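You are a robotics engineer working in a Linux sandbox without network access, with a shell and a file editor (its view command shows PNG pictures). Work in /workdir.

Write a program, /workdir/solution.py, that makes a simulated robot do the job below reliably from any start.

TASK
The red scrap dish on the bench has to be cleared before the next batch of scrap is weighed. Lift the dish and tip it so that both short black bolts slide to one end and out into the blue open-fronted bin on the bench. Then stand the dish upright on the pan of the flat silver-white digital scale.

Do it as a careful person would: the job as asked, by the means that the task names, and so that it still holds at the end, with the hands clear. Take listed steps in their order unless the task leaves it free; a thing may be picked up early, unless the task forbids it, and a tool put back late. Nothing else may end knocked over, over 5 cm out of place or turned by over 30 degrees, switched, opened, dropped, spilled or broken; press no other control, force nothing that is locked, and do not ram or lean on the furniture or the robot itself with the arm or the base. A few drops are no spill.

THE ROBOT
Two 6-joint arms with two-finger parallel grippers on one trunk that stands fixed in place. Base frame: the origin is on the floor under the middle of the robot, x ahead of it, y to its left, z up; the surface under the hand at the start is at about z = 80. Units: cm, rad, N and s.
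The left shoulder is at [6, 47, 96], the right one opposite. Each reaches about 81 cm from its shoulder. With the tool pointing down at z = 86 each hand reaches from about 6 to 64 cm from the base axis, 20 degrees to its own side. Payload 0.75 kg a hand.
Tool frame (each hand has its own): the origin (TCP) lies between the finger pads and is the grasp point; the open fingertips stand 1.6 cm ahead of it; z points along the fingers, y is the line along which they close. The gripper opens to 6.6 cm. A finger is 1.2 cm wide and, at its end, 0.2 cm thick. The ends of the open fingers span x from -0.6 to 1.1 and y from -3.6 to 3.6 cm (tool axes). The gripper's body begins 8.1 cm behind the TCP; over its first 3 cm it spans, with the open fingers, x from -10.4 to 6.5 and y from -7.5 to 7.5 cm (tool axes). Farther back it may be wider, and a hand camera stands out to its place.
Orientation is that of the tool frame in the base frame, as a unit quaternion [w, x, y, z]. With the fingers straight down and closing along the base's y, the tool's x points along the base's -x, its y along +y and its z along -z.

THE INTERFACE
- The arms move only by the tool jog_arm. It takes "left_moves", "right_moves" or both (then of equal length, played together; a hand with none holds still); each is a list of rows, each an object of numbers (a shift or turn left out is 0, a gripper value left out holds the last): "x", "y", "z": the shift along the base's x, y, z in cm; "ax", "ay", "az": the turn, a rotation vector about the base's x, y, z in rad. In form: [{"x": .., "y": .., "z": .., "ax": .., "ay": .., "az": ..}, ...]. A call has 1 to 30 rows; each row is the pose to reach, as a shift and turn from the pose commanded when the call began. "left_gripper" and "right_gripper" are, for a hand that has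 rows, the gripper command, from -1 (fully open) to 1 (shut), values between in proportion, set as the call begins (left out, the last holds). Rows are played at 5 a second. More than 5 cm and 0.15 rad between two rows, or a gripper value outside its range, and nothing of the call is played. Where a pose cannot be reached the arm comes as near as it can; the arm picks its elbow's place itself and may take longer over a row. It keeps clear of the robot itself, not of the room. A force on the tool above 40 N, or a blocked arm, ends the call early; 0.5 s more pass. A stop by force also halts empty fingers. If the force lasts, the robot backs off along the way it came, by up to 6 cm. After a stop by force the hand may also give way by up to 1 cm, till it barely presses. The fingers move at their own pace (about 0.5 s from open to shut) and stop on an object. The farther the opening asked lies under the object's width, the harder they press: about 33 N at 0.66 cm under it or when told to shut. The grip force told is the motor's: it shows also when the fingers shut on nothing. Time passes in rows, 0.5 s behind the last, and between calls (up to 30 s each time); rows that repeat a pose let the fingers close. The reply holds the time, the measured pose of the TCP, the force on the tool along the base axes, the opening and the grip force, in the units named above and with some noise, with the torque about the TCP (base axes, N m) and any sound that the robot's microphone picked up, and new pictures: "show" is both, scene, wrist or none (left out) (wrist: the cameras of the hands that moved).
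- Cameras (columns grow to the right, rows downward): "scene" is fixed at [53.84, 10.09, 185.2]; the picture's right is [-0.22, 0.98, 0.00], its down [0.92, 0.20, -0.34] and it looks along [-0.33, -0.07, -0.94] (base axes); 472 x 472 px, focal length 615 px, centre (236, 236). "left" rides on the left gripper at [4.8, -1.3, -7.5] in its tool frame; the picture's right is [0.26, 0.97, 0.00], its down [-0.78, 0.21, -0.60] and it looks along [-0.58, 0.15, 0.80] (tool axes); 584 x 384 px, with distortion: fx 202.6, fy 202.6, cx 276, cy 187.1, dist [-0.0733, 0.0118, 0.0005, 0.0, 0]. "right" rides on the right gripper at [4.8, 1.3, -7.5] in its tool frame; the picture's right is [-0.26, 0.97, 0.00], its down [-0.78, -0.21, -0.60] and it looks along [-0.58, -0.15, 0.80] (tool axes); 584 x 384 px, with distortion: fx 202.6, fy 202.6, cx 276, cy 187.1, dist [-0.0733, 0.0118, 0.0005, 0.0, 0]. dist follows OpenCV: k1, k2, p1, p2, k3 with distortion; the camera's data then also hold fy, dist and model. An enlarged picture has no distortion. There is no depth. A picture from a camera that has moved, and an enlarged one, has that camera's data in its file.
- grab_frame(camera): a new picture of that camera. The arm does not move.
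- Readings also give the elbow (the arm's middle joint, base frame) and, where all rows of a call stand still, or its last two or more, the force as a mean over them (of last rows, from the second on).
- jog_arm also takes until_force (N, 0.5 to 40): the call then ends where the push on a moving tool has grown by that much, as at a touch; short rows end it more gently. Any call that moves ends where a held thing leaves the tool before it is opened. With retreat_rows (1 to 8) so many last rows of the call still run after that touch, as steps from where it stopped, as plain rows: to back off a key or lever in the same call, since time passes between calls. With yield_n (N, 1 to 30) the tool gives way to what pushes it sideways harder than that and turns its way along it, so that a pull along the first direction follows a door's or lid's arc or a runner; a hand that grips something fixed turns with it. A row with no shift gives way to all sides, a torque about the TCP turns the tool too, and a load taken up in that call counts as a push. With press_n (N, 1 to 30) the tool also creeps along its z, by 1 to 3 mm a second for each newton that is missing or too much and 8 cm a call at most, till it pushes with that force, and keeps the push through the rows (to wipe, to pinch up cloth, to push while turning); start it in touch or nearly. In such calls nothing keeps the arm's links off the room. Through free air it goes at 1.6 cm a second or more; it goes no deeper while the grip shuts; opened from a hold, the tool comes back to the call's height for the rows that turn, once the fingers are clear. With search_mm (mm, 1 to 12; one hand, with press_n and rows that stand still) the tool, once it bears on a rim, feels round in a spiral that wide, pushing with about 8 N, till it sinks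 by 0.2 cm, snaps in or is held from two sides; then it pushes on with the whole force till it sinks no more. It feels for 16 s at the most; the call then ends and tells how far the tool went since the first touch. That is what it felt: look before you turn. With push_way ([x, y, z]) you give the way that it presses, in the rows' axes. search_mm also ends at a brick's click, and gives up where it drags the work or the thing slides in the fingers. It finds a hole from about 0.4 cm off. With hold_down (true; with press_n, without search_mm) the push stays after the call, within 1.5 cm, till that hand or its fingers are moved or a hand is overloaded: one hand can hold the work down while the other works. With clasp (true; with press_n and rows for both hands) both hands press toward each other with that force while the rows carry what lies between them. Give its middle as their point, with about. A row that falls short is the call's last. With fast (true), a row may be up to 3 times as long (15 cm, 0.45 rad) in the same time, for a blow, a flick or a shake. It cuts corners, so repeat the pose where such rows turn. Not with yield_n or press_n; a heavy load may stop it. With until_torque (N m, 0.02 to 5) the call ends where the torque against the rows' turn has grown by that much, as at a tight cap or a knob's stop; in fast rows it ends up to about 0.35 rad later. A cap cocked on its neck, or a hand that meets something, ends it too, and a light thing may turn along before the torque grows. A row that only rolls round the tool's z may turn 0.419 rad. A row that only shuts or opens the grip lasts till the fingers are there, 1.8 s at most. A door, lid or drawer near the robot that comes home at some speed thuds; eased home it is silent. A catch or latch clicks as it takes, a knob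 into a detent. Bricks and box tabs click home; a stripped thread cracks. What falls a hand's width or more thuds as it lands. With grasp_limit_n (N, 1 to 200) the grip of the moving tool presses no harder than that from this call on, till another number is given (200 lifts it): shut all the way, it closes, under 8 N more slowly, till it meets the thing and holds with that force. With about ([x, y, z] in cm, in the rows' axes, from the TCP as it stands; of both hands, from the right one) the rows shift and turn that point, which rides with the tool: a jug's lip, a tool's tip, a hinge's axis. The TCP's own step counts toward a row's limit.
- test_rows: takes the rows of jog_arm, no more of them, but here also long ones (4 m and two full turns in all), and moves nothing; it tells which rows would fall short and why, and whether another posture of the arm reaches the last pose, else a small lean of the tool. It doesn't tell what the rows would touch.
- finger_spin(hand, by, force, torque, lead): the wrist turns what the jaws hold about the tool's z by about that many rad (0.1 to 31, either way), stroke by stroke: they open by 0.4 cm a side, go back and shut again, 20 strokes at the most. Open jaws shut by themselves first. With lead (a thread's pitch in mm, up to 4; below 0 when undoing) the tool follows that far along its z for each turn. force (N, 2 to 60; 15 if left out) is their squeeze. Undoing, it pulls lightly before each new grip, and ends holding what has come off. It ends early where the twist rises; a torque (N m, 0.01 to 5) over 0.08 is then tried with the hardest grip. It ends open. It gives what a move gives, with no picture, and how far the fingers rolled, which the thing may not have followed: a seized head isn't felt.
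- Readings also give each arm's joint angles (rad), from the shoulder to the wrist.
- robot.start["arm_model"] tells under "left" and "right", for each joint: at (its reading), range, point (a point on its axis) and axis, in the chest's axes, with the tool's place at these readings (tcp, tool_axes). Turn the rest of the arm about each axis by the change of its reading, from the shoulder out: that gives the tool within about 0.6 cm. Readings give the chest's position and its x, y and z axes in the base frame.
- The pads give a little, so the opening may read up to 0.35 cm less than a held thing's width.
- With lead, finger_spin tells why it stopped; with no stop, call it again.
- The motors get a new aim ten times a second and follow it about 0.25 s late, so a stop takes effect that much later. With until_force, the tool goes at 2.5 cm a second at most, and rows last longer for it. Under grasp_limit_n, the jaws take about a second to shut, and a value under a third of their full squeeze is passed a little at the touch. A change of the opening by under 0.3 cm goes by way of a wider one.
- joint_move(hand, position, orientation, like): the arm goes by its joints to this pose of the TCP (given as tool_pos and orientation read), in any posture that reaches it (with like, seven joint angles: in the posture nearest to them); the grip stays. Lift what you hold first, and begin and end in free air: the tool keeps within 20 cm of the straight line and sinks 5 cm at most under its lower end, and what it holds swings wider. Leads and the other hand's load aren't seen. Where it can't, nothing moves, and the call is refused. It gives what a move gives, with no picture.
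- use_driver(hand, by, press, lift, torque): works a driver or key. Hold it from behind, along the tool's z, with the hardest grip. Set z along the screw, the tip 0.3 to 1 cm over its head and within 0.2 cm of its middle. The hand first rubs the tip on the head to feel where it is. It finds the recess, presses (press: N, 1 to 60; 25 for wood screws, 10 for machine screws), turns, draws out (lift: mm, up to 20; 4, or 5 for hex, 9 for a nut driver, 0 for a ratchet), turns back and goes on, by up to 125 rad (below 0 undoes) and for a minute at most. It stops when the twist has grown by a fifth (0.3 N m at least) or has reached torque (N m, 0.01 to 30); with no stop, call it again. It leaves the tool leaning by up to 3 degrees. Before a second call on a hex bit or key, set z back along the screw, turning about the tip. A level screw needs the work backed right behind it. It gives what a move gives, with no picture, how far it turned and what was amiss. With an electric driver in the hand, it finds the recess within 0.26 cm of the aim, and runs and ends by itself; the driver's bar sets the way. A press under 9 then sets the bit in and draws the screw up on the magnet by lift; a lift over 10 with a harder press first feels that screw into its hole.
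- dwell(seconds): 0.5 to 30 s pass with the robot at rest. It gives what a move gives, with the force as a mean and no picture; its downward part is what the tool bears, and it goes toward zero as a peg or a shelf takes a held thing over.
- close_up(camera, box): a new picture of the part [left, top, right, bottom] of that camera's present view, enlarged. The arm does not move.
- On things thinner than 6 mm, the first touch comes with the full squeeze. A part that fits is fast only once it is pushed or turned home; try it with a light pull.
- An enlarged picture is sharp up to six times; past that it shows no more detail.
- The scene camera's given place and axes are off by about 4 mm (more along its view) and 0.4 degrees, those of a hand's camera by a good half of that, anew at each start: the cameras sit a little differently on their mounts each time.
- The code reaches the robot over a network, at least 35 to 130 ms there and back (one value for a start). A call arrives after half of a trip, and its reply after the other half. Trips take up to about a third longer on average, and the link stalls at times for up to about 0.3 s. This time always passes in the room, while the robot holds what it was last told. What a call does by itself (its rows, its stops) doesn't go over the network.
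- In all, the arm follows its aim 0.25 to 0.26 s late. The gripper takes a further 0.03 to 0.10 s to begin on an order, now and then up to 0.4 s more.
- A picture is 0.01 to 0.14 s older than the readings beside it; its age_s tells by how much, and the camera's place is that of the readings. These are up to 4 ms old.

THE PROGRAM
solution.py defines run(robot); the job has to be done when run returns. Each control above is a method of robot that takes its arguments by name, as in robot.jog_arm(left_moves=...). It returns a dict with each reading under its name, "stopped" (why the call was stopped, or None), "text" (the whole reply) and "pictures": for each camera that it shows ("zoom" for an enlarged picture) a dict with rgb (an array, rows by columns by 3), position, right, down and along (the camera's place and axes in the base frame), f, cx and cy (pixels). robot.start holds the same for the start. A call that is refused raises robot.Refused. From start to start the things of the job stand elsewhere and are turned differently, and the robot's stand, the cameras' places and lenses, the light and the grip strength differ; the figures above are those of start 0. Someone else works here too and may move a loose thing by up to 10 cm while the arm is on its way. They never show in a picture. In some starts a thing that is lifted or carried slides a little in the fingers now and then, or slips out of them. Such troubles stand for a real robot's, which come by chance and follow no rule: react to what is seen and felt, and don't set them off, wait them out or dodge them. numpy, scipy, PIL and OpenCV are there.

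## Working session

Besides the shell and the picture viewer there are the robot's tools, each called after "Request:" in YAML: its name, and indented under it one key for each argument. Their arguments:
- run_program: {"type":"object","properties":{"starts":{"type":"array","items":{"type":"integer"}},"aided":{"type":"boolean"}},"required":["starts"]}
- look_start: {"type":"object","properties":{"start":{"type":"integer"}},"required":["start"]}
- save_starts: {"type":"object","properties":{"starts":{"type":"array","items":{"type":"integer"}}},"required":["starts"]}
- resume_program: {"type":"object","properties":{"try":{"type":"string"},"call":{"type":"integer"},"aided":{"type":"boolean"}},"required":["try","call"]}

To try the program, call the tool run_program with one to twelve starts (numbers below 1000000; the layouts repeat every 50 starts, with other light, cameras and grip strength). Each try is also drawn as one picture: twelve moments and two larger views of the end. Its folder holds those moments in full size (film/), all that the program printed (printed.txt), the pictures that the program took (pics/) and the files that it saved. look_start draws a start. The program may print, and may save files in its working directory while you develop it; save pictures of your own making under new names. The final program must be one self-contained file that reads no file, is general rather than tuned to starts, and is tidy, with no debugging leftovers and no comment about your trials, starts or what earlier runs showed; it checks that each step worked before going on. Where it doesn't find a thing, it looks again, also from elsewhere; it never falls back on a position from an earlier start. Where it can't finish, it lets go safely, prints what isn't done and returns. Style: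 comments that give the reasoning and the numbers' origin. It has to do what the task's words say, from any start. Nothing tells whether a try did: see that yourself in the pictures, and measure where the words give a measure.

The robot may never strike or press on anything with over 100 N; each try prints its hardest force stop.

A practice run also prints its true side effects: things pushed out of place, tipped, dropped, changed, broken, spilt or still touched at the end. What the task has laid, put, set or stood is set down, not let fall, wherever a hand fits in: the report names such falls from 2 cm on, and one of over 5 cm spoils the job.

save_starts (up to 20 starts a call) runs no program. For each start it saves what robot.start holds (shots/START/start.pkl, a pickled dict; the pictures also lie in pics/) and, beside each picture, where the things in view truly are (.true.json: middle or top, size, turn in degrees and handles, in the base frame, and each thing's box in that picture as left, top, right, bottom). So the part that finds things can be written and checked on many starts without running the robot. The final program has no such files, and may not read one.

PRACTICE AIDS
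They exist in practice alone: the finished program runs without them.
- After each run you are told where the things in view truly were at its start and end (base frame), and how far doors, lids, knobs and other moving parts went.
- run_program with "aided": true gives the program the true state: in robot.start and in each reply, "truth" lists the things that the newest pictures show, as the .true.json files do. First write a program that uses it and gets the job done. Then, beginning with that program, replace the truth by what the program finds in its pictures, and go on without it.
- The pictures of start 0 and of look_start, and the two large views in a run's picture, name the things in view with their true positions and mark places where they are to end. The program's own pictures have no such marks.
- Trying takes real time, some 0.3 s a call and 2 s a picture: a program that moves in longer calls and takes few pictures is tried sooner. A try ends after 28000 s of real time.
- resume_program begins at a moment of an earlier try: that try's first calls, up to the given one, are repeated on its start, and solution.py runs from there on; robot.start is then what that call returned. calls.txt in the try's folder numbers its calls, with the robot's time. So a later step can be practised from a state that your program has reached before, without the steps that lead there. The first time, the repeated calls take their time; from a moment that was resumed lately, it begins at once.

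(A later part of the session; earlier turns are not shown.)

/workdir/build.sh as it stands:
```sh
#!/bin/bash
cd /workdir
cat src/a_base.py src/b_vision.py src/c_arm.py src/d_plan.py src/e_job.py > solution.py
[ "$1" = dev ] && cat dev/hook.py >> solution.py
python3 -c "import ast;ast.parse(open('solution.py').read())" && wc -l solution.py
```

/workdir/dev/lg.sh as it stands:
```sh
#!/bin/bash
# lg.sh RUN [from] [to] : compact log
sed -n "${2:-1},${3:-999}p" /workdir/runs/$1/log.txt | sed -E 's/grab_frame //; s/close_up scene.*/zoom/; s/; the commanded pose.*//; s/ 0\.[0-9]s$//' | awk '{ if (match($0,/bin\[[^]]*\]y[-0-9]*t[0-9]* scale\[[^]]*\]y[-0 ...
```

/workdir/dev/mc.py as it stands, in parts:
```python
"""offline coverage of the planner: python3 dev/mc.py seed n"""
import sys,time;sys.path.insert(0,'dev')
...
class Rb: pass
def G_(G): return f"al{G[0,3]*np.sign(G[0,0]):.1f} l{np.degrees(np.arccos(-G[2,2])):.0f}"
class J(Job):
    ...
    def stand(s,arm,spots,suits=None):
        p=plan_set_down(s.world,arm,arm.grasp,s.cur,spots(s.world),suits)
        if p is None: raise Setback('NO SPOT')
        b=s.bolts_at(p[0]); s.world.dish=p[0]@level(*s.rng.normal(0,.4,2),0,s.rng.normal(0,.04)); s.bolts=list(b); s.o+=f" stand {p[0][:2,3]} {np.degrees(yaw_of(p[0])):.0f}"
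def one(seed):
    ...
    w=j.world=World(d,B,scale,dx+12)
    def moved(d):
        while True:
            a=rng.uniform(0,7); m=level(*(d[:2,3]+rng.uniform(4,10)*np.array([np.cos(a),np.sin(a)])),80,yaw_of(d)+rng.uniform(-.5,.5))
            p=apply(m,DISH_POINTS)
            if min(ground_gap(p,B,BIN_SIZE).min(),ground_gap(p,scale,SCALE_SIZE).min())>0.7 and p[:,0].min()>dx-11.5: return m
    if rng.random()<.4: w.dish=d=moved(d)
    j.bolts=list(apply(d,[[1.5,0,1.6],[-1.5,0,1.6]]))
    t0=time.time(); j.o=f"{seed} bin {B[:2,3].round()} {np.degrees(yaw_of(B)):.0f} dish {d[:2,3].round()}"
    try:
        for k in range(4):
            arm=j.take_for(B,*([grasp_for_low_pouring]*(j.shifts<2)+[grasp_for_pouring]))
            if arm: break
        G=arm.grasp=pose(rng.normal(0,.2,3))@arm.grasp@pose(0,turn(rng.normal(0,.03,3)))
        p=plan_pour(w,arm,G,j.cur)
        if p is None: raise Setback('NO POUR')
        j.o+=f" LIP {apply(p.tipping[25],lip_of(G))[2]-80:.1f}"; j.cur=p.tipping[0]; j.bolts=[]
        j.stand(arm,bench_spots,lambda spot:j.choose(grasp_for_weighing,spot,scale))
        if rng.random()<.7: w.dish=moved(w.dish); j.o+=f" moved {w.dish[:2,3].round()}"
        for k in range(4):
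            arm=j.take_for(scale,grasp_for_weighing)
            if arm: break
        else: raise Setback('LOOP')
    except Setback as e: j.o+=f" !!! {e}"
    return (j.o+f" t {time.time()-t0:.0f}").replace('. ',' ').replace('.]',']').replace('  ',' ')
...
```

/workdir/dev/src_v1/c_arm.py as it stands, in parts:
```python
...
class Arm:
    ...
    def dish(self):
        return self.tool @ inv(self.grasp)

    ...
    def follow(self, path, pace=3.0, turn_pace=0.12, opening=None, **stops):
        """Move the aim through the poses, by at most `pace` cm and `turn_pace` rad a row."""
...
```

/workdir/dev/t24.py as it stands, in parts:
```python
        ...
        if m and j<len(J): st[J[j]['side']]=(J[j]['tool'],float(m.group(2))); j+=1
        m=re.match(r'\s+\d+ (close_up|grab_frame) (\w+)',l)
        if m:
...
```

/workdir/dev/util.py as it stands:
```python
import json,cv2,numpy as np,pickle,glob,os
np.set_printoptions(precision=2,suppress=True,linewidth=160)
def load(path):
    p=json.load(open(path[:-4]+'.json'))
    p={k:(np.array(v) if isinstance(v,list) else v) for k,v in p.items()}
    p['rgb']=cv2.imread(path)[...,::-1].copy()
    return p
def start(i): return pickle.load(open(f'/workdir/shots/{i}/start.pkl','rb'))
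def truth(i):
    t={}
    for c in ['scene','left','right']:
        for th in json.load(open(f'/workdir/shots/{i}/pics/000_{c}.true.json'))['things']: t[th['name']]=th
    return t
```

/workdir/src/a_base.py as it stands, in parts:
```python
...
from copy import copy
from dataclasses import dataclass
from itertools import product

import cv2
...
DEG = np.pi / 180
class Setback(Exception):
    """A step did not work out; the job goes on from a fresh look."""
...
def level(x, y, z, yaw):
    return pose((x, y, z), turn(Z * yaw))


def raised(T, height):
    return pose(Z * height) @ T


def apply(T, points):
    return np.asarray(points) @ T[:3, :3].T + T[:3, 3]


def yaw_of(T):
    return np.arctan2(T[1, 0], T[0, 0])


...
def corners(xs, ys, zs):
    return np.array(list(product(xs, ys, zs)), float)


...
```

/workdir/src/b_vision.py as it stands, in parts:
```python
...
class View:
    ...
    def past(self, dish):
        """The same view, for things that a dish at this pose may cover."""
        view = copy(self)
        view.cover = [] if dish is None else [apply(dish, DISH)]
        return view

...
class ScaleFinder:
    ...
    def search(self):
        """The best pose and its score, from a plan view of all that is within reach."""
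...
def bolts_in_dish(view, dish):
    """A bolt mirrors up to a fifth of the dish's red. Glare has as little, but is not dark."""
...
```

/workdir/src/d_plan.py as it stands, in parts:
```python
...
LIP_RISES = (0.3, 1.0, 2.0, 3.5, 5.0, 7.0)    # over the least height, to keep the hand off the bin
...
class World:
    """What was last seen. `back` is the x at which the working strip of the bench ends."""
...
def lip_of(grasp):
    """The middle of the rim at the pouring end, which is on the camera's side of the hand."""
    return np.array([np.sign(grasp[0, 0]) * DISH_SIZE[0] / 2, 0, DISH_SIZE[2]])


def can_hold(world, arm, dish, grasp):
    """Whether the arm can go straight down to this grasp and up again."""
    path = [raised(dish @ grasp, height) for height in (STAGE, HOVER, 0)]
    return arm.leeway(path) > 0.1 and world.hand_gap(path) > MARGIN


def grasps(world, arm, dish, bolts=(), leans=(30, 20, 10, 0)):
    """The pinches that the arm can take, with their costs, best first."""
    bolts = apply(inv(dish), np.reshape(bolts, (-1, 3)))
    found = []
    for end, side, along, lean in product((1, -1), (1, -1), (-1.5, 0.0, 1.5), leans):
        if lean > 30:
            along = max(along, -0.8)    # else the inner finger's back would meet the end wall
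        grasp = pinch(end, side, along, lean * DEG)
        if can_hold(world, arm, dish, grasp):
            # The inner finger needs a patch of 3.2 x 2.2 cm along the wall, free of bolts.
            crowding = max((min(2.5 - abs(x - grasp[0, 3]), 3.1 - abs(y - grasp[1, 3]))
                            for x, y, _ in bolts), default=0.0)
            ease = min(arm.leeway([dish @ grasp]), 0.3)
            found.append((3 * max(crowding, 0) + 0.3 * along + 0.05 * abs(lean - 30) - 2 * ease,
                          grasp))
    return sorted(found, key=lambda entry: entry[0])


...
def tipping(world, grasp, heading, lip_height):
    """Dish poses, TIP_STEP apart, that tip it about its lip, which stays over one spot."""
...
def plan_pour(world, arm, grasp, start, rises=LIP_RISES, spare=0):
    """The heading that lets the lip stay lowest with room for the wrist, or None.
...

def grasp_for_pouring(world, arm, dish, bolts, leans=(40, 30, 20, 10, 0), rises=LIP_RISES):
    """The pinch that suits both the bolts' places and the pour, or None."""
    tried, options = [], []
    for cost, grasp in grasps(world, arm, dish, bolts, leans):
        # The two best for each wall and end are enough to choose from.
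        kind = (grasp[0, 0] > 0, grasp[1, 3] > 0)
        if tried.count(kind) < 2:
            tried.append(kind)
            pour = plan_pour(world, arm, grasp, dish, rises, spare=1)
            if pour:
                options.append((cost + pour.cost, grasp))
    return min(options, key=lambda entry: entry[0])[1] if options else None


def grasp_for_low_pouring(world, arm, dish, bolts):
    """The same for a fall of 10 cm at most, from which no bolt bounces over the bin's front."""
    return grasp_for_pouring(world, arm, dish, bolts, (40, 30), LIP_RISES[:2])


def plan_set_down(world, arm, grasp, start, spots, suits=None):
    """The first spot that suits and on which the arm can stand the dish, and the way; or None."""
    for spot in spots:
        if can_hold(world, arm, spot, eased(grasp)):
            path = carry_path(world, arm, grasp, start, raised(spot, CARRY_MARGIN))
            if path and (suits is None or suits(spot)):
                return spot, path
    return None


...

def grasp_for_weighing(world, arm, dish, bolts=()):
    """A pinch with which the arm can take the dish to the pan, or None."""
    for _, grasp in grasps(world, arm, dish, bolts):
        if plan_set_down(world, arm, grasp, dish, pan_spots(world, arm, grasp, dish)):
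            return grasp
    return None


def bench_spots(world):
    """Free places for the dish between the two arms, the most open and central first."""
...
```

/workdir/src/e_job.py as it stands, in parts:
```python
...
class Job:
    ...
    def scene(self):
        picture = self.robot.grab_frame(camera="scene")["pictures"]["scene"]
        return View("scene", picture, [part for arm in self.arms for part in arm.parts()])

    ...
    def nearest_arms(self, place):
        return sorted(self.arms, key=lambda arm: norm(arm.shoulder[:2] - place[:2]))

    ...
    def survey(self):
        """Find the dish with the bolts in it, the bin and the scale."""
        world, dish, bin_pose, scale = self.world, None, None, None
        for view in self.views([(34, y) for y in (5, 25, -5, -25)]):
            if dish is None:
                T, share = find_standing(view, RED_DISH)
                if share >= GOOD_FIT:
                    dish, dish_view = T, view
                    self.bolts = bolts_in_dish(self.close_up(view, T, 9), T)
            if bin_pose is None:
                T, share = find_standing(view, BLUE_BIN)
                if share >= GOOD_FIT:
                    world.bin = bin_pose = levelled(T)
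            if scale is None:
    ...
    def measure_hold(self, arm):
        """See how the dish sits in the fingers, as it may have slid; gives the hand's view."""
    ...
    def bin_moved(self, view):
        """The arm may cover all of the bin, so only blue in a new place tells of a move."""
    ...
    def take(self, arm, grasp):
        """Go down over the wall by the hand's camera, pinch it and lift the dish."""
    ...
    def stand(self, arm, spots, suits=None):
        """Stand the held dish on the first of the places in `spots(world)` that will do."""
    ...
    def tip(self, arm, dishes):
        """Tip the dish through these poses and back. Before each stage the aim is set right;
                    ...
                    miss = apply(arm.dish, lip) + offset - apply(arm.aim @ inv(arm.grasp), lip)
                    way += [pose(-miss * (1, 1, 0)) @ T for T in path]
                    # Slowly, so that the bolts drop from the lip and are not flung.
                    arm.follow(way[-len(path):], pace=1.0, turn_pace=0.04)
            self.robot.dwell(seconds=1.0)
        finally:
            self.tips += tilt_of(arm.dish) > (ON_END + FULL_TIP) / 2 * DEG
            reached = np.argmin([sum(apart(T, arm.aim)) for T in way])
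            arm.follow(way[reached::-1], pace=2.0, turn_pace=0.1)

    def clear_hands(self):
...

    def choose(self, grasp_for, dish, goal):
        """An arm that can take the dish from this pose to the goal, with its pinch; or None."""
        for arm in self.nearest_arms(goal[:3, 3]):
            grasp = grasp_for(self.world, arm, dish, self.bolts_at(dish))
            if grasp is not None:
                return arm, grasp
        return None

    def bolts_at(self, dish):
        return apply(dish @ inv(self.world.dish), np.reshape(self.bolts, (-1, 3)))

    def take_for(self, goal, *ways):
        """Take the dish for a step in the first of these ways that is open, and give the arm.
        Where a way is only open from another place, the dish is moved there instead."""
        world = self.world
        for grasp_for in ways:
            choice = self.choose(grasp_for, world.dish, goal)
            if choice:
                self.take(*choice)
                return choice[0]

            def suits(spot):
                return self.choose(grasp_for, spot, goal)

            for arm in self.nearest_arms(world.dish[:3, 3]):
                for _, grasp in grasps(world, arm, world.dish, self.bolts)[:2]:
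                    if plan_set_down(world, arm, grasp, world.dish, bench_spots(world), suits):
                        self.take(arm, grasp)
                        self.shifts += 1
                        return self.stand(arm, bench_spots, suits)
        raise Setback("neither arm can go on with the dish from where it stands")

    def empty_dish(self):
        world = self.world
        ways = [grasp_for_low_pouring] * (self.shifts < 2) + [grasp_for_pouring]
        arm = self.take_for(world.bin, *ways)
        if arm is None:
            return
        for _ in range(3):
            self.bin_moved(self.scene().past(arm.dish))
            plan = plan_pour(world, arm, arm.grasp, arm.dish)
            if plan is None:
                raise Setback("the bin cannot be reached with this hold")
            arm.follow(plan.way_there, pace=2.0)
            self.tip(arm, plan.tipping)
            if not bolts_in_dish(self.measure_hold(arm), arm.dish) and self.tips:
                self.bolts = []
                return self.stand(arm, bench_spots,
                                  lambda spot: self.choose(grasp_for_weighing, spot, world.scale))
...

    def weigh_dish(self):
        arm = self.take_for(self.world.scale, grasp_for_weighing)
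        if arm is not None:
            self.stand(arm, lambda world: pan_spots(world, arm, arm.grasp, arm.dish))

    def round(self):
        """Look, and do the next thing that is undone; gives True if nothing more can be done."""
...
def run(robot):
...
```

```bash
cd /workdir && for r in 100 102 103 110; do echo == $r; grep "^> \(take\|stand\|tip\)\|= take\|find_standing dish\|!!!" runs/016_start$r/log.txt | sed 's/  = find_standing//; s/, /,/g; s/ [0-9.]*s$//; s/roll.*//' | tr '\n' '|' | sed 's/| dish/\n dish/g'; echo; done; grep -c "^> take" runs/016*/log.txt | tr '\n' ' '
```

```text
== 100
 dish [35.5,4.2,80.0]y90t0 1.00|> take left|  = take [-1.5,3.8,2.6] lean 20 |> stand left
 dish [33.0,3.7,80.0]y95t0 1.00|> take left|  = take [-1.5,3.8,2.6] lean 20 |> stand left
 dish [33.3,4.1,80.0]y94t0 1.00|> take left|  = take [-1.5,3.8,2.6] lean 20 |> tip left|> stand left
 dish [32.8,4.3,80.0]y95t0 1.00|> take right|!!! the dish is not where it was
 dish [40.5,1.0,80.0]y95t0 1.00|> take right|  = take [-1.5,3.8,2.6] lean 30 |> stand right
 dish [37.8,-17.9,80.0]y97t0 1.00|
== 102
 dish [40.4,-0.2,80.0]y90t0 1.00|> take right|  = take [-1.5,3.8,2.6] lean 30 |> stand right
 dish [42.4,0.6,80.0]y92t0 1.00|> take left|  = take [1.5,-3.8,2.6] lean -30 |> tip left|> stand left
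 dish [40.2,-0.2,80.0]y60t0 1.00|> take right|  = take [-1.5,-3.8,2.6] lean 30 |> stand right
 dish [43.8,-22.7,80.0]y92t0 1.00|
== 103
 dish [34.8,-0.2,80.0]y90t0 1.00|> take right|  = take [-1.5,3.8,2.6] lean 30 |> stand right
 dish [32.7,0.8,80.0]y92t0 1.00|> take left|  = take [1.5,3.8,2.6] lean -20 |> stand left
 dish [32.7,-1.0,80.0]y85t0 1.00|> take left|!!! the dish is not in the fingers
 dish [32.0,-0.2,80.0]y84t0 1.00|> take left|  = take [-0.0,3.8,2.6] lean -30 |> tip left|> stand left
 dish [30.7,-0.6,80.0]y84t0 1.00|> take right|  = take [-1.5,-3.8,2.6] lean 30 |> stand right
 dish [38.0,-22.6,80.0]y90t0 1.00|
== 110
 dish [39.8,0.0,80.0]y90t0 1.00|> take left|  = take [-0.0,3.8,2.6] lean -30 |> stand left
 dish [39.5,-0.8,80.0]y87t0 1.00|> take left|  = take [1.5,3.8,2.6] lean -30 |> tip left|> stand left
 dish [39.7,-0.6,80.0]y88t0 1.00|> take right|!!! the dish has been moved
 dish [35.4,-4.2,80.0]y88t0 1.00|> take right|  = take [-1.5,-3.8,2.6] lean 30 |> stand right
 dish [42.9,-21.6,80.0]y95t0 1.00|
runs/016_start100/log.txt:5 runs/016_start101/log.txt:2 runs/016_start102/log.txt:3 runs/016_start103/log.txt:5 runs/016_start104/log.txt:2 runs/016_start105/log.txt:2 runs/016_start106/log.txt:2 runs/016_start107/log.txt:2 runs/016_start108/log.txt:2 runs/016_start109/log.txt:2 runs/016_start110/log.txt:4 runs/016_start111/log.txt:3 
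```

```bash
cd /workdir && python3 - <<'EOF'
import glob,re,numpy as np
rows=[]
for f in sorted(glob.glob('runs/0*/log.txt')):
    for l in open(f):
        m=re.match(r'LIP tilt (\d+) (\d+)\S* true (\[.*?\]) .* bolts (.*)',l)
        if m and int(m.group(1))>112:
            b=eval(m.group(4)); t=eval(m.group(3))
            rows.append((t[2],f[5:-8],t[:2],b))
for r in sorted(rows):
    if r[0]>10.5 or any(abs(x)>5.3 or abs(y)>8 for x,y,z in r[3]): print(r[0],r[1],r[2],str(r[3]).replace(' ',''))
print(len(rows))
EOF
```

```text
10.7 014_start69 [-0.1, 0.8] [[-4.2,2.3,1.2],[-0.9,-5.6,1.4]]
10.8 012_start19 [1.7, 5.8] [[-1.8,3.9,1.2],[2.3,6.8,1.6]]
11.4 011_start19 [1.2, 5.1] [[1.9,-4.0,3.2],[-0.6,3.1,1.3]]
11.4 011_start19 [1.2, 5.2] [[1.6,0.1,1.4],[-3.6,5.1,1.2]]
12.8 014_start68 [-0.3, 3.6] [[-2.8,-0.1,1.4],[-0.9,-4.9,1.2]]
13.8 012_start17 [0.2, 2.1] [[-3.7,1.3,1.4],[2.5,5.7,1.2]]
13.9 011_start17 [0.2, 2.1] [[-1.6,-2.6,1.2],[-2.4,7.0,1.3]]
14.0 011_start17 [0.2, 2.2] [[-1.6,-2.6,1.2],[-2.4,7.0,1.3]]
15.1 013_start69 [0.8, 2.0] [[4.3,-5.2,1.7],[-4.1,-0.7,1.2]]
15.2 013_start53 [-1.6, 1.6] [[1.2,4.8,1.2],[-1.0,3.8,1.4]]
15.6 013_start67 [0.1, 2.1] [[-1.8,-1.7,1.3],[-3.5,-0.0,1.2]]
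15.7 014_start67 [0.1, 1.4] [[-4.3,0.4,1.2],[0.6,2.5,1.2]]
50
```

```bash
cd /workdir && python3 - <<'EOF'
import glob,re,numpy as np
n=0
for f in sorted(glob.glob('runs/0*/log.txt')):
    t=open(f).read()
    m=re.search(r'END .*bin(\[.*?\])y(-?\d+)t.* b(\[.*\])',t)
    if not m: continue
    c=np.array(eval(m.group(1))); y=np.radians(int(m.group(2))); B=eval(m.group(3)); R=np.array([[np.cos(y),-np.sin(y)],[np.sin(y),np.cos(y)]])
    L=[np.round(R.T@(np.array(b[:2])-c[:2]),1).tolist()+[b[2]] for b in B]; n+=1
    if any(abs(x)>5.3 or abs(yy)>8 for x,yy,z in L) or len(L)<2: print(f,L)
print(n)
EOF
grep -l "only" runs/*/printed.txt; grep -h "LIP\|^> \|bolts_in" runs/010_start3/log.txt runs/010_start8/log.txt | cut -c1-170 | head -50
```

```text
runs/008_start0/log.txt [[17.0, 5.9, 81.6], [19.9, 6.6, 81.6]]
runs/008_start1/log.txt [[-30.1, -4.8, 81.6], [-33.1, -4.9, 81.6]]
runs/011_start14/log.txt [[-13.4, 20.0, 81.1]]
runs/014_start53/log.txt [[-20.7, -2.5, 81.6], [-23.3, -3.9, 81.6]]
55
runs/013_start64/printed.txt
runs/014_start53/printed.txt
> round
  = bolts_in_dish [[35.3, 0.8, 81.6], [35.3, -2.3, 81.6]] 0.2s
  = bolts_in_bin [] 0.2s
> take left
> pour left
> put_on_bench left
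> lower left
> round
  = bolts_in_dish [] 0.2s
  = bolts_in_bin [[31.1, 18.8, 81.2], [32.8, 18.0, 81.2]] 0.2s
> take right
> round
  = bolts_in_dish [] 0.2s
  = bolts_in_bin [[31.2, 18.8, 81.2], [32.7, 18.1, 81.2]] 0.2s
> take right
> put_on_scale right
> lower right
> round
> round
> round
> round
> round
> round
> round
> round
> round
> round
  = bolts_in_dish [[35.2, -1.3, 81.6], [35.1, 1.7, 81.6]] 0.2s
  = bolts_in_bin [] 0.2s
> take left
> pour left
> put_on_bench left
> lower left
> round
  = bolts_in_dish [] 0.2s
  = bolts_in_bin [[32.9, 26.9, 81.2], [40.1, 32.3, 81.2]] 0.2s
> take right
> put_on_scale right
> lower right
> round
> round
> round
> round
> round
> round
> round
> round
> round
> round
```

```bash
cd /workdir && cat runs/013_start64/printed.txt; W=170 dev/lg.sh 013_start64 | grep "LIP\|bolts_in_bin\|END" | cut -c1-200 | head; grep -n "LIP\|^> \|bolts_in_dish" runs/011_start14/log.txt | sed 's/, /,/g' | cut -c1-170 | sed -n 18,50p
```

```text
Not done: only 1 of the 2 bolts were seen in the bin.
LIP tilt 70 69 true [-0.0,-1.1,11.2] read [0.1,-0.6,10.7] aim [-0.0,-0.6,10.9] axis [1.0,-0.1,0.0] bolts [[-2.6,-2.9,11.6],[0.3,-3.4,12.0]]
LIP tilt 90 89 true [-0.5,0.3,10.0] read [-0.3,0.7,9.4] aim [-0.5,0.7,9.1] axis [0.99,-0.1,-0.0] bolts [[-2.9,-1.2,11.1],[-0.0,-1.5,11.5]]
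LIP tilt 125 125 true [-0.4,0.3,10.0] read [-0.0,0.3,9.3] aim [-0.5,0.6,9.1] axis [1.0,-0.09,0.02] bolts [[-2.7,4.9,1.2],[0.9,7.0,1.7]]
 = bolts_in_bin [[38.0,26.3,81.2]]
 = bolts_in_bin [[34.2,25.5,80.6]]
 = bolts_in_bin [[38.0,26.3,81.2]]
 = bolts_in_bin [[34.1,25.5,80.5]]
END dish[42.9,-16.7,83.3]y-90t0 
153:> pour left
163:LIP tilt 70 69 true [-0.4,-0.4,11.2] read [-0.7,0.7,10.9] aim [-0.7,0.7,11.0] axis [1.0,-0.08,0.01] bolts [[-2.0,-2.4,12.0],[0.5,-2.7,11.6]]
168:> round
169:> put_on_bench left
171:> lower left
191:  = bolts_in_dish [[39.7,0.9,81.6],[42.3,0.9,81.6]] 0.1s
195:> take left
213:> pour left
223:LIP tilt 80 79 true [-0.7,-1.9,10.5] read [-0.9,-0.8,10.2] aim [-1.0,-0.7,10.3] axis [1.0,-0.09,-0.0] bolts [[1.8,-4.3,11.7],[-6.0,3.6,-79.1]]
228:> round
229:> put_on_bench left
231:> lower left
251:  = bolts_in_dish [[38.8,-1.3,81.6]] 0.2s
255:> take left
273:> pour left
283:LIP tilt 78 77 true [-0.7,-1.6,10.8] read [-0.9,-0.4,10.5] aim [-0.9,-0.4,10.5] axis [1.0,-0.1,0.0] bolts [[1.8,-4.0,12.0],[-6.0,3.6,-79.1]]
288:> round
289:> put_on_bench left
291:> lower left
311:  = bolts_in_dish [[38.8,-1.5,81.6]] 0.2s
315:> take left
333:> pour left
343:LIP tilt 70 69 true [-0.8,-1.7,10.6] read [-1.0,-0.6,10.3] aim [-0.9,-0.6,10.4] axis [0.99,-0.11,-0.0] bolts [[0.5,-4.2,11.5],[-6.0,3.6,-79.1]]
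348:> round
349:> put_on_bench left
351:> lower left
372:  = bolts_in_dish [] 0.2s
376:> take right
394:> put_on_scale right
401:> lower right
416:> round
425:  = bolts_in_dish [[40.7,-19.1,83.4]] 0.2s
430:> hand_over
```

```bash
cd /workdir && sed -n 186,226p runs/011_start14/log.txt | sed 's/, /,/g; s/grab_frame //; s/ bin\[[^ ]*//; s/ scale\[[^ ]*//' | cut -c1-175; ls runs/011_start14/pics | grep "1[3-6][0-9]_.*png" | tr '\n' ' '
```

```text
    110 scene dish[41.4,4.8,81.5]y-91t0 b[[42.2,1.6,81.1],[40.1,1.0,81.1]]
  = find_standing dish [41.8,4.7,80.0]y89t0 1.00 0.2s
  = find_standing bin [39.0,30.8,80.0]y145t0 0.94 0.3s
  = search [40.7,-17.0,80.0]y-90t0 0.97 3.2s
    111 close_up scene dish[41.4,4.8,81.5]y-91t0 b[[42.2,1.6,81.1],[40.1,1.0,81.1]]
  = bolts_in_dish [[39.7,0.9,81.6],[42.3,0.9,81.6]] 0.1s
    112 close_up scene dish[41.4,4.8,81.5]y-91t0 b[[42.2,1.6,81.1],[40.1,1.0,81.1]]
  = bolts_in_bin [[46.4,32.5,81.2]] 0.2s
  = grasp_for_pouring [1.5,-3.8,2.6] lean -30 roll -0 twist 0 2.9s
> take left
    113 l 14 t 167.4 [44.94,6.62,90.22] F [-13.4,10.6,0.5] q [0.47,0.98,2.0] w 2.42 0.1  
    114 left dish[41.4,4.8,81.5]y-91t0 b[[42.2,1.6,81.1],[40.1,1.0,81.1]]
  = track dish [41.5,4.2,80.5]y92t1 1.00 0.1s
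    115 l 2 t 168.5 [45.87,5.59,88.42] F [2.3,-0.8,5.5] q [0.55,0.89,1.98] w 2.42 0.0  
    116 left dish[41.4,4.8,81.5]y-91t0 b[[42.2,1.6,81.1],[40.1,1.0,81.1]]
  = track dish [41.5,4.2,80.5]y92t1 1.00 0.1s
    117 l 2 t 169.6 [45.47,5.9,86.37] F [2.4,-1.4,4.9] q [0.55,0.88,1.98] w 2.42 0.1  
    118 left dish[41.4,4.8,81.5]y-91t0 b[[42.2,1.6,81.1],[40.1,1.0,81.1]]
  = track dish [41.5,4.2,80.5]y92t1 1.00 0.1s
    119 l 5 t 171.3 [45.46,5.91,82.93] F [2.7,-0.8,5.9] q [0.58,0.81,1.93] w 2.42 0.1  
    120 left dish[41.4,4.8,81.5]y-91t0 b[[42.2,1.6,81.1],[40.1,1.0,81.1]]
  = track dish [41.5,4.3,80.4]y92t1 0.88 0.1s
    121 l 5 t 173.2 [45.46,5.89,82.9] F [-3.2,0.7,6.6] q [0.58,0.81,1.92] w 0.2 33.4  
    122 l 5 t 174.8 [44.95,6.29,84.12] F [0.1,-1.0,-9.4] q [0.54,0.89,1.99] w 0.2 32.7  
    123 left dish[41.0,5.2,82.9]y-91t4 b[[43.4,2.3,82.3],[39.7,1.4,82.4]]
  = track dish [41.0,4.7,81.8]y90t7 1.00 0.1s
  = check_hold [1.7,-3.7,2.7] lean -31 roll -3 twist -0 0.1s
> pour left
    124 scene dish[41.0,5.2,82.9]y-91t4 b[[43.4,2.3,82.3],[39.7,1.5,82.4]]
  = track bin [38.9,30.7,80.0]y145t0 1.00 0.1s
    125 l 17 t 179.3 [45.31,32.87,93.31] F [-7.2,-0.5,-6.1] q [0.48,1.49,0.93] w 0.2 33.1  ['heard: thud,thud']
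    126 left dish[41.5,34.4,91.3]y-130t7 b[[38.3,34.7,90.6],[41.2,24.6,0.9]]
  = track dish [41.6,34.1,90.0]y50t10 1.00 0.1s
  = check_hold [1.9,-3.6,3.1] lean -41 roll -3 twist -0 0.1s
    127 scene dish[41.5,34.4,91.3]y-130t7 b[[38.3,34.6,90.5],[41.2,24.6,0.9]]
  = track bin [39.1,31.1,80.0]y145t0 0.99 0.1s
    128 l 16 t 183.3 [43.03,29.73,97.03] F [4.5,-3.1,1.3] q [-0.74,1.23,1.88] w 0.2 33.4  
LIP tilt 80 79 true [-0.7,-1.9,10.5] read [-0.9,-0.8,10.2] aim [-1.0,-0.7,10.3] axis [1.0,-0.09,-0.0] bolts [[1.8,-4.3,11.7],[-6.0,3.6,-79.1]]
    129 scene dish[41.6,34.0,95.2]y-133t79 b[[39.4,35.6,91.7],[41.2,24.6,0.9]]
  = track bin [39.0,30.8,80.0]y145t0 0.00 0.0s
  = find_standing bin None 0.00 0.0s
130_zoom.png 133_left.png 135_left.png 137_left.png 139_left.png 142_left.png 143_scene.png 145_left.png 146_scene.png 148_scene.png 149_scene.png 167_scene.png 168_zoom.png 169_zoom.png 
```

```bash
cd /workdir && cat > dev/t27.py <<'EOF'
import sys; sys.path[:0]=['/workdir','/workdir/dev']
from mc import *
def f(i):
    rb=Rb();rb.start=start(i);j=J(rb); t=truth(i)
    P=lambda n: level(*t[n]['centre'][:2],80,t[n]['yaw']*DEG)
    d,B,sc=P('scrap dish'),P('reject bin'),P('digital scale')
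    w=j.world=World(d,B,sc,sc[0,3]+11); bolts=list(apply(d,[[1.5,0,1.6],[-1.5,0,1.6]])); arm=j.arms[0]
    t0=time.time(); g=grasp_for_pouring(w,arm,d,bolts); o=f'{i} bin {B[:2,3].round()} {np.degrees(yaw_of(B)):.0f} '
    if g is None: return o+'none'
    lip=lambda p: apply(p.tipping[25],lip_of(g))[2]-80
    o+=f'{G_(g)} lip spare {lip(plan_pour(w,arm,g,d,spare=1)):.1f} exact {lip(plan_pour(w,arm,g,d)):.1f} low {grasp_for_low_pouring(w,arm,d,bolts) is not None} t {time.time()-t0:.0f}'
    return o
from multiprocessing import Pool
with Pool(2) as P:
    for o in P.imap(f,range(20)): print(o)
EOF
OMP_NUM_THREADS=1 OPENBLAS_NUM_THREADS=1 python3 dev/t27.py
```

```text
0 bin [33. 24.] -103 al0.0 l30 lip spare 9.1 exact 9.1 low True t 3
1 bin [32. 32.] 87 al-1.5 l30 lip spare 9.1 exact 9.1 low True t 3
2 bin [37. 22.] 133 al0.0 l30 lip spare 12.3 exact 9.1 low False t 3
3 bin [39. 20.] 61 al-1.5 l20 lip spare 12.3 exact 10.8 low False t 3
4 bin [37. 21.] -179 al0.0 l30 lip spare 9.1 exact 9.1 low True t 3
5 bin [38. 25.] -98 al-1.5 l30 lip spare 9.1 exact 9.1 low True t 3
6 bin [35. 22.] -100 al0.0 l30 lip spare 9.1 exact 9.1 low True t 3
7 bin [38. 34.] -151 al-1.5 l30 lip spare 9.1 exact 9.1 low True t 4
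8 bin [35. 31.] 124 al-1.5 l30 lip spare 9.1 exact 9.1 low True t 3
9 bin [36. 34.] -95 al-1.5 l30 lip spare 9.1 exact 9.1 low True t 3
10 bin [42. 26.] -15 al-1.5 l30 lip spare 9.1 exact 9.1 low True t 2
11 bin [41. 28.] 93 al0.0 l30 lip spare 9.1 exact 9.1 low True t 4
12 bin [42. 34.] 163 al-1.5 l30 lip spare 9.1 exact 9.1 low True t 3
13 bin [29. 31.] -13 al-1.5 l30 lip spare 9.1 exact 9.1 low True t 3
14 bin [38. 31.] 145 al-1.5 l30 lip spare 9.1 exact 9.1 low True t 3
15 bin [38. 22.] 156 al-1.5 l30 lip spare 10.8 exact 9.1 low False t 3
16 bin [40. 30.] 129 al-1.5 l30 lip spare 9.1 exact 9.1 low True t 3
17 bin [39. 23.] 173 al1.5 l30 lip spare 13.8 exact 13.8 low False t 3
18 bin [46. 24.] 166 al-1.5 l10 lip spare 15.8 exact 15.8 low False t 3
19 bin [43. 16.] 3 al-1.5 l10 lip spare 13.8 exact 13.8 low False t 3
```

```bash
cd /workdir && python3 - <<'EOF'
p='src/d_plan.py'; s=open(p).read()
old=s[s.index("def grasp_for_low_pouring"):s.index("def plan_set_down")]
new='''def grasp_for_low_pouring(world, arm, dish, bolts):
    """The same with the lip at most 5 cm over the bin's walls, so that the bolts land gently."""
    return grasp_for_pouring(world, arm, dish, bolts, (40, 30, 20), LIP_RISES[:4])


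'''
s=s.replace(old,new)
s=s.replace('''def grasps(world, arm, dish''','''def can_surely_hold(world, arm, spot, grasp):
    """The same for a dish yet to be stood at this spot, which it misses by 0.7 cm and 5 degrees."""
    return all(can_hold(world, arm, spot @ level(x, y, 0, yaw * DEG), grasp)
               for x, y, yaw in corners((-0.5, 0.5), (-0.5, 0.5), (-5, 5)))


def grasps(world, arm, dish''')
open(p,'w').write(s)

p='src/e_job.py'; s=open(p).read()
old=s[s.index("    def bolts_at(self, dish):"):s.index("    def weigh_dish(self):")]
new='''    def bolts_at(self, dish):
        return apply(dish @ inv(self.world.dish), np.reshape(self.bolts, (-1, 3)))

    def suits(self, grasp_for, goal, spot):
        """Whether a dish stood at this spot could be taken on to the goal."""
        choice = self.choose(grasp_for, spot, goal)
        return choice is not None and can_surely_hold(self.world, choice[0], spot, choice[1])

    def take_for(self, goal, *ways):
        """Take the dish for a step in the first of these ways that is open, and give the arm.
        Where a way is only open from another place, the dish is moved there instead."""
        world = self.world
        for grasp_for in ways:
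            choice = self.choose(grasp_for, world.dish, goal)
            if choice:
                self.take(*choice)
                return choice[0]
            suits = partial(self.suits, grasp_for, goal)
            for arm in self.nearest_arms(world.dish[:3, 3]):
                for _, grasp in grasps(world, arm, world.dish, self.bolts)[:2]:
                    if plan_set_down(world, arm, grasp, world.dish, bench_spots(world), suits):
                        self.take(arm, grasp)
                        self.shifts += 1
                        return self.stand(arm, bench_spots, suits)
        raise Setback("neither arm can go on with the dish from where it stands")

    def empty_dish(self):
        world = self.world
        ways = [grasp_for_low_pouring] * (self.shifts < 2) + [grasp_for_pouring]
        arm = self.take_for(world.bin, *ways)
        if arm is None:
            return
        for _ in range(3):
            self.bin_moved(self.scene().past(arm.dish))
            plan = plan_pour(world, arm, arm.grasp, arm.dish)
            if plan is None:
                raise Setback("the bin cannot be reached with this hold")
            arm.follow(plan.way_there, pace=2.0)
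            self.tip(arm, plan.tipping)
            if not bolts_in_dish(self.measure_hold(arm), arm.dish) and self.tips:
                self.bolts = []
                return self.stand(arm, bench_spots,
                                  partial(self.suits, grasp_for_weighing, world.scale))
        raise Setback("the bolts have not come out")

'''
s=s.replace(old,new)
s=s.replace('''            arm.follow(way[reached::-1], pace=2.0, turn_pace=0.1)
''','''            # Going up, the arm trails 1.5 cm lower than it did coming down.
            arm.follow([raised(T, 1.5) for T in way[reached::-1]], pace=2.0, turn_pace=0.1)
''')
open(p,'w').write(s)
p='src/a_base.py'; s=open(p).read()
s=s.replace("from dataclasses import dataclass\n","from dataclasses import dataclass\nfrom functools import partial\n")
open(p,'w').write(s)
p='dev/mc.py'; s=open(p).read()
s=s.replace("lambda spot:j.choose(grasp_for_weighing,spot,scale)","partial(j.suits,grasp_for_weighing,scale)").replace("s.rng.normal(0,.04))","s.rng.normal(0,.06))")
s=s.replace("""    t0=time.time(); j.o=""","""    if seed>=1000:
        t=truth(seed%20); P=lambda n: level(*t[n]['centre'][:2],80,t[n]['yaw']*DEG)@level(*rng.normal(0,.3,2),0,rng.normal(0,.01))
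        d,B,scale=P('scrap dish'),P('reject bin'),P('digital scale'); dx=d[0,3]
        w=j.world=World(d,B,scale,scale[0,3]+11); j.bolts=list(apply(d,[[1.5,0,1.6],[-1.5,0,1.6]]))
    t0=time.time(); j.o=""")
open(p,'w').write(s)
EOF
./build.sh dev; export OMP_NUM_THREADS=1 OPENBLAS_NUM_THREADS=1; timeout 570 python3 dev/mc.py 1000 20
```

```text
1406 solution.py
1000 bin [34 25] -102 dish [35 5] take l al0.0 l30 LIP 9.1 stand [33.27 4 ] -90 moved [39 4] take r al-1.5 l30 t 1
1001 bin [32 32] 87 dish [35 0] take l al-1.5 l30 LIP 9.1 stand [35.31 0 ] -90 moved [41 3] take r al-1.5 l30 t 2
1002 bin [37 23] 132 dish [40 -0] take l al-1.5 l30 LIP 9.1 stand [41.87 0 ] -90 moved [41 5] take r al-1.5 l30 t 1
1003 bin [39 20] 61 dish [35 -0] take l al-1.5 l20 LIP 12.3 stand [34.66 0 ] -90 take r al-1.5 l30 t 1
1004 bin [37 21] -179 dish [40 -5] take l al-1.5 l30 LIP 9.1 stand [40.15 -6 ] -90 moved [ 46 -12] take r al-1.5 l30 t 2
1005 bin [38 25] -98 dish [35 -5] take l al-1.5 l30 LIP 9.1 stand [34.85 0 ] -90 take r al-1.5 l30 t 2
1006 bin [35 22] -99 dish [35 -0] take l al0.0 l30 LIP 9.1 stand [32.53 0 ] -90 moved [34 4] take r al-1.5 l30 t 1
1007 bin [38 34] -151 dish [35 5] take l al-1.5 l30 LIP 9.1 stand [35.18 4 ] -90 moved [38 8] take r al-1.5 l30 t 2
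1008 bin [35 32] 123 dish [35 -0] take l al-1.5 l30 LIP 9.1 stand [34.72 0 ] -90 moved [31 4] take r al0.0 l0 t 2
1009 bin [36 34] -94 dish [35 -0] take l al-1.5 l30 LIP 9.1 stand [34.97 0 ] -90 take r al-1.5 l30 t 1
1010 bin [41 26] -15 dish [40 0] take l al0.0 l30 LIP 9.1 stand [40.06 0 ] -90 moved [36 4] take r al-1.5 l30 t 1
1011 bin [41 28] 92 dish [34 4] take l al0.0 l30 LIP 9.1 stand [34.99 4 ] -90 moved [30 4] take r al-1.5 l30 t 1
1012 bin [41 34] 164 dish [35 5] take l al-1.5 l30 LIP 9.1 stand [35.19 4 ] -90 moved [39 0] take r al-1.5 l30 t 2
1013 bin [29 31] -14 dish [35 -0] take l al-1.5 l30 LIP 9.1 stand [34.6 0 ] -90 moved [44 -5] take r al-1.5 l30 t 1
1014 bin [38 31] 145 dish [40 5] take l al-1.5 l30 LIP 9.1 stand [40.35 4 ] -90 moved [47 8] take l al-1.5 l30 stand [38.35 4 ] -90 take r al-1.5 l30 t 3
1015 bin [38 22] 156 dish [35 -5] take l al-1.5 l30 LIP 9.1 stand [32.78 -2 ] -90 moved [43 -3] take r al-1.5 l30 t 1
1016 bin [40 30] 128 dish [35 0] take l al-1.5 l30 LIP 9.1 stand [35.27 0 ] -90 moved [32 -4] take r al-1.5 l30 t 2
1017 bin [39 23] 174 dish [35 0] take l al1.5 l30 stand [34.83 -2 ] -90 take l al0.0 l30 LIP 12.3 stand [32.83 0 ] -60 moved [35 -4] take r al-1.5 l30 t 16
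1018 bin [46 24] 166 dish [40 5] take l al-1.5 l10 stand [35.76 4 ] 90 take l al-1.5 l30 LIP 9.1 stand [37.76 4 ] 90 moved [35 8] take r al-1.5 l30 t 11
1019 bin [43 15] 4 dish [35 0] take l al0.0 l30 stand [33.2 -2 ] -30 take l al-1.5 l30 LIP 9.1 stand [33.2 -2 ] -30 moved [37 -5] take r al-1.5 l30 t 14
```

```bash
cd /workdir && python3 - <<'EOF'
p='src/d_plan.py'; s=open(p).read()
old=s[s.index("def grasp_for_low_pouring"):s.index("def plan_set_down")]
new='''# A bolt that falls far might bounce over the bin's low front. A lip up to 5 cm over the walls
# will do; else it is worth moving the dish to where it can be held for a lip 2.3 cm over them.
grasp_for_fair_pouring = partial(grasp_for_pouring, rises=LIP_RISES[:4])
grasp_for_low_pouring = partial(grasp_for_pouring, leans=(40, 30), rises=LIP_RISES[:2])


'''
s=s.replace(old,new)
open(p,'w').write(s)

p='src/e_job.py'; s=open(p).read()
old=s[s.index("    def take_for(self"):s.index("        for _ in range(3):\n            self.bin_moved(self.scene()")]
new='''    def shift(self, grasp_for, goal):
        """Move the dish to a place that suits; gives False if there is none."""
        world, suits = self.world, partial(self.suits, grasp_for, goal)
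        for arm in self.nearest_arms(world.dish[:3, 3]):
            for _, grasp in grasps(world, arm, world.dish, self.bolts)[:2]:
                if plan_set_down(world, arm, grasp, world.dish, bench_spots(world), suits):
                    self.take(arm, grasp)
                    self.shifts += 1
                    self.stand(arm, bench_spots, suits)
                    return True
        return False

    def take_for(self, grasp_for, goal):
        """Take the dish for a step and give the arm; or give None if it had to be moved first."""
        choice = self.choose(grasp_for, self.world.dish, goal)
        if choice:
            self.take(*choice)
            return choice[0]
        if not self.shift(grasp_for, goal):
            raise Setback("neither arm can go on with the dish from where it stands")
        return None

    def empty_dish(self):
        world = self.world
        fair = self.choose(grasp_for_fair_pouring, world.dish, world.bin)
        if not fair and self.shifts < 2 and self.shift(grasp_for_low_pouring, world.bin):
            return
        arm = self.take_for(grasp_for_fair_pouring if fair else grasp_for_pouring, world.bin)
        if arm is None:
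            return
'''
s=s.replace(old,new)
s=s.replace("self.take_for(self.world.scale, grasp_for_weighing)","self.take_for(grasp_for_weighing, self.world.scale)")
s=s.replace('''                self.bolts = []
                return self.stand(arm, bench_spots,
                                  partial(self.suits, grasp_for_weighing, world.scale))
''','''                self.bolts = []
                self.stand(arm, bench_spots, partial(self.suits, grasp_for_weighing, world.scale))
                return
''')
open(p,'w').write(s)
p='dev/mc.py'; s=open(p).read()
s=s.replace("""            arm=j.take_for(B,*([grasp_for_low_pouring]*(j.shifts<2)+[grasp_for_pouring]))
""","""            fair=j.choose(grasp_for_fair_pouring,w.dish,B)
            if not fair and j.shifts<2 and j.shift(grasp_for_low_pouring,B): continue
            arm=j.take_for(grasp_for_fair_pouring if fair else grasp_for_pouring,B)
""").replace("j.take_for(scale,grasp_for_weighing)","j.take_for(grasp_for_weighing,scale)")
open(p,'w').write(s)
EOF
./build.sh dev; export OMP_NUM_THREADS=1 OPENBLAS_NUM_THREADS=1; (python3 dev/mc.py 1017 3; python3 dev/mc.py 0 120) > dev/mc.txt 2>&1; head -3 dev/mc.txt; wc -l dev/mc.txt; grep '!!!\|Error' dev/mc.txt; grep -o "LIP [0-9.]*" dev/mc.txt | sort | uniq -c; awk '{n=gsub(/take/,"take"); print n}' dev/mc.txt | sort | uniq -c; awk '{print $NF}' dev/mc.txt | sort -n | tail -3
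```

```text
1413 solution.py
Still running in the background as job /tmp/bash_jobs.1000/6eb463811c0d (pid 5552).
```

```bash
cat /tmp/bash_jobs.1000/6eb463811c0d/stdout; cd /workdir; awk '{n=gsub(/take/,"take"); if(n>=4) print}' dev/mc.txt | cut -c1-220 | head
```

```text
1413 solution.py
1017 bin [39 23] 174 dish [35 0] take l al1.5 l30 LIP 13.8 stand [34.83 0 ] -90 moved [32 -5] take r al-1.5 l20 t 246
1018 bin [46 24] 166 dish [40 5] take l al-1.5 l10 LIP 13.8 stand [39.76 4 ] 90 moved [37 8] take l al-1.5 l30 stand [37.76 4 ] 30 take r al-1.5 l30 t 158
1019 bin [43 15] 4 dish [35 0] take l al0.0 l30 stand [33.2 -2 ] -30 take l al-1.5 l30 LIP 9.1 stand [33.2 -2 ] -30 moved [37 -5] take r al-1.5 l30 t 8
123 dev/mc.txt
      3 LIP 10.8
      7 LIP 12.3
      4 LIP 13.8
    108 LIP 9.1
      1 LIP 9.8
     95 2
     27 3
      1 4
158
196
246
96 bin [44 26] -4 dish [40 5] take l al-1.5 l10 stand [38 4] 60 take l al-1.5 l30 LIP 9.1 stand [36 4] -60 moved [41 5] take l al-1.5 l30 stand [38 4] 30 take r al-1.5 l30 t 13
```

```bash
cd /workdir && python3 - <<'EOF'
p='src/d_plan.py'; s=open(p).read()
s=s.replace('''def can_surely_hold(world, arm, spot, grasp):
    """The same for a dish yet to be stood at this spot, which it misses by 0.7 cm and 5 degrees."""
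    return all(can_hold(world, arm, spot @ level(x, y, 0, yaw * DEG), grasp)
               for x, y, yaw in corners((-0.5, 0.5), (-0.5, 0.5), (-5, 5)))


def grasps(world, arm, dish, bolts=(), leans=(30, 20, 10, 0)):
''','''def can_surely_hold(world, arm, spot, grasp):
    """The same for a dish that is yet to be stood there, up to 0.7 cm and 5 degrees off."""
    return all(can_hold(world, arm, spot @ level(x, y, 0, yaw * DEG), grasp)
               for x, y, yaw in corners((-0.5, 0.5), (-0.5, 0.5), (-5, 5)))


def grasps(world, arm, dish, bolts=(), holds=can_hold, leans=(30, 20, 10, 0)):
''')
s=s.replace("        if can_hold(world, arm, dish, grasp):\n            # The inner","        if holds(world, arm, dish, grasp):\n            # The inner")
s=s.replace('''def grasp_for_pouring(world, arm, dish, bolts, leans=(40, 30, 20, 10, 0), rises=LIP_RISES):''','''def grasp_for_pouring(world, arm, dish, bolts, holds, leans=(40, 30, 20, 10, 0), rises=LIP_RISES):''')
s=s.replace("grasps(world, arm, dish, bolts, leans):\n        # The two","grasps(world, arm, dish, bolts, holds, leans):\n        # The two")
s=s.replace("def grasp_for_weighing(world, arm, dish, bolts=()):","def grasp_for_weighing(world, arm, dish, bolts, holds):")
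s=s.replace("for _, grasp in grasps(world, arm, dish, bolts):\n        if plan_set_down","for _, grasp in grasps(world, arm, dish, bolts, holds):\n        if plan_set_down")
s=s.replace("leans=(40, 30), rises=LIP_RISES[:2])","leans=(40, 30), rises=LIP_RISES[:3])").replace("for a lip 2.3 cm over them","for a lip 3.3 cm over them")
open(p,'w').write(s)

p='src/e_job.py'; s=open(p).read()
old=s[s.index("    def choose(self"):s.index("    def take_for(self")]
new='''    def choose(self, grasp_for, goal, dish, holds=can_hold):
        """An arm that can take the dish from this pose to the goal, with its pinch; or None."""
        bolts = apply(dish @ inv(self.world.dish), np.reshape(self.bolts, (-1, 3)))
        for arm in self.nearest_arms(goal[:3, 3]):
            grasp = grasp_for(self.world, arm, dish, bolts, holds)
            if grasp is not None:
                return arm, grasp
        return None

    def suiting(self, grasp_for, goal):
        """A test of whether a dish stood at some spot could be taken on to the goal."""
        known = {}

        def suits(spot):
            key = spot.tobytes()
            if key not in known:
                known[key] = self.choose(grasp_for, goal, spot, can_surely_hold) is not None
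            return known[key]

        return suits

    def shift(self, grasp_for, goal):
        """Move the dish to a place that suits the next step; gives False if there is none."""
        world, suits = self.world, self.suiting(grasp_for, goal)
        for arm in self.nearest_arms(world.dish[:3, 3]):
            for _, grasp in grasps(world, arm, world.dish, self.bolts)[:2]:
                if plan_set_down(world, arm, grasp, world.dish, bench_spots(world), suits):
                    self.take(arm, grasp)
                    self.shifts += 1
                    self.stand(arm, bench_spots, suits)
                    return True
        return False

'''
s=s.replace(old,new)
s=s.replace("self.choose(grasp_for, self.world.dish, goal)","self.choose(grasp_for, goal, self.world.dish)").replace("self.choose(grasp_for_fair_pouring, world.dish, world.bin)","self.choose(grasp_for_fair_pouring, world.bin, world.dish)")
s=s.replace("partial(self.suits, grasp_for_weighing, world.scale)","self.suiting(grasp_for_weighing, world.scale)")
open(p,'w').write(s)
p='dev/mc.py'; s=open(p).read()
s=s.replace("j.choose(grasp_for_fair_pouring,w.dish,B)","j.choose(grasp_for_fair_pouring,B,w.dish)").replace("partial(j.suits,grasp_for_weighing,scale)","j.suiting(grasp_for_weighing,scale)").replace("b=s.bolts_at(p[0]);","b=apply(p[0]@inv(s.world.dish),np.reshape(s.bolts,(-1,3)));")
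open(p,'w').write(s)
EOF
./build.sh dev; export OMP_NUM_THREADS=1 OPENBLAS_NUM_THREADS=1; python3 dev/mc.py 1017 3;  python3 dev/mc.py 1037 3; grep -v "t [0-9]$\|t 1[0-9]$" dev/mc.txt | cut -c1-150
```

```text
1418 solution.py
1017 bin [39 23] 174 dish [35 0] take l al1.5 l30 stand [32.83 -4 ] -120 take l al-1.5 l30 LIP 10.8 stand [34.83 2 ] 60 moved [37 -3] take r al-1.5 l30 t 76
1018 bin [46 24] 166 dish [40 5] take l al-1.5 l10 stand [35.76 4 ] 90 take l al-1.5 l30 LIP 9.1 stand [37.76 4 ] 90 moved [35 8] take r al-1.5 l30 t 9
1019 bin [43 15] 4 dish [35 0] take l al0.0 l30 stand [33.2 -2 ] -30 take l al-1.5 l30 LIP 9.1 stand [33.2 -2 ] -30 moved [37 -5] take r al-1.5 l30 t 11
1037 bin [38 23] 174 dish [35 -0] take l al1.5 l30 stand [32.66 -4 ] -120 take l al-1.5 l30 LIP 9.8 stand [34.66 -2 ] -90 take r al-1.5 l30 t 151
1038 bin [46 24] 166 dish [40 5] take l al-1.5 l10 stand [35.98 4 ] 90 take l al-1.5 l30 LIP 9.1 stand [37.98 4 ] 90 moved [39 9] take r al-1.5 l30 t 9
1039 bin [43 15] 3 dish [35 -0] take r al-1.5 l30 stand [30.96 -2 ] -30 take l al-1.5 l30 LIP 9.1 stand [30.96 -2 ] -30 moved [34 2] take r al-1.5 l30 t 10
1017 bin [39 23] 174 dish [35 0] take l al1.5 l30 LIP 13.8 stand [34.83 0 ] -90 moved [32 -5] take r al-1.5 l20 t 246
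1018 bin [46 24] 166 dish [40 5] take l al-1.5 l10 LIP 13.8 stand [39.76 4 ] 90 moved [37 8] take l al-1.5 l30 stand [37.76 4 ] 30 take r al-1.5 l30 t
1 bin [42 18] 162 dish [32 -3] take l al0.0 l30 LIP 12.3 stand [31 0] 90 take r al-1.5 l30 t 116
70 bin [44 21] 167 dish [40 0] take l al-1.5 l10 LIP 13.8 stand [40 0] 90 moved [36 7] take r al-1.5 l30 t 136
95 bin [42 20] -43 dish [35 0] take l al1.5 l30 LIP 13.8 stand [31 0] 90 moved [30 8] take r al-1.5 l30 t 196
```

```bash
cd /workdir && cat > dev/t28.py <<'EOF'
import sys; sys.path[:0]=['/workdir','/workdir/dev']
from mc import *
import cProfile,pstats
cProfile.run("print(one(1017))",'dev/prof')
pstats.Stats('dev/prof').sort_stats('cumtime').print_stats(16)
EOF
OMP_NUM_THREADS=1 OPENBLAS_NUM_THREADS=1 python3 dev/t28.py | cut -c1-150 | grep -v "^$" | tail -18
```

```text
   List reduced from 235 to 16 due to restriction <16>
   ncalls  tottime  percall  cumtime  percall filename:lineno(function)
        1    0.000    0.000   72.346   72.346 {built-in method builtins.exec}
        1    0.000    0.000   72.346   72.346 <string>:1(<module>)
        1    0.001    0.001   72.345   72.345 /workdir/dev/mc.py:14(one)
        1    0.000    0.000   68.109   68.109 <string>:1229(shift)
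      5/4    0.006    0.001   67.902   16.975 <string>:869(plan_set_down)
       86    0.004    0.000   67.871    0.789 <string>:1208(choose)
      165    0.012    0.000   67.701    0.410 <string>:849(grasp_for_pouring)
      163    0.001    0.000   64.099    0.393 <string>:1221(suits)
      537    2.652    0.005   52.559    0.098 <string>:824(plan_pour)
    31935   11.472    0.000   23.543    0.001 <string>:804(tipping)
    45800    1.262    0.000   21.247    0.000 <string>:579(leeway)
    17744    0.227    0.000   19.304    0.001 <string>:709(hand_gap)
    45800    4.189    0.000   17.748    0.000 <string>:559(inverse)
    17917    1.116    0.000   17.624    0.001 <string>:704(gaps)
      168    0.052    0.000   15.566    0.093 <string>:755(grasps)
     3912    0.032    0.000   13.670    0.003 <string>:749(can_surely_hold)
```

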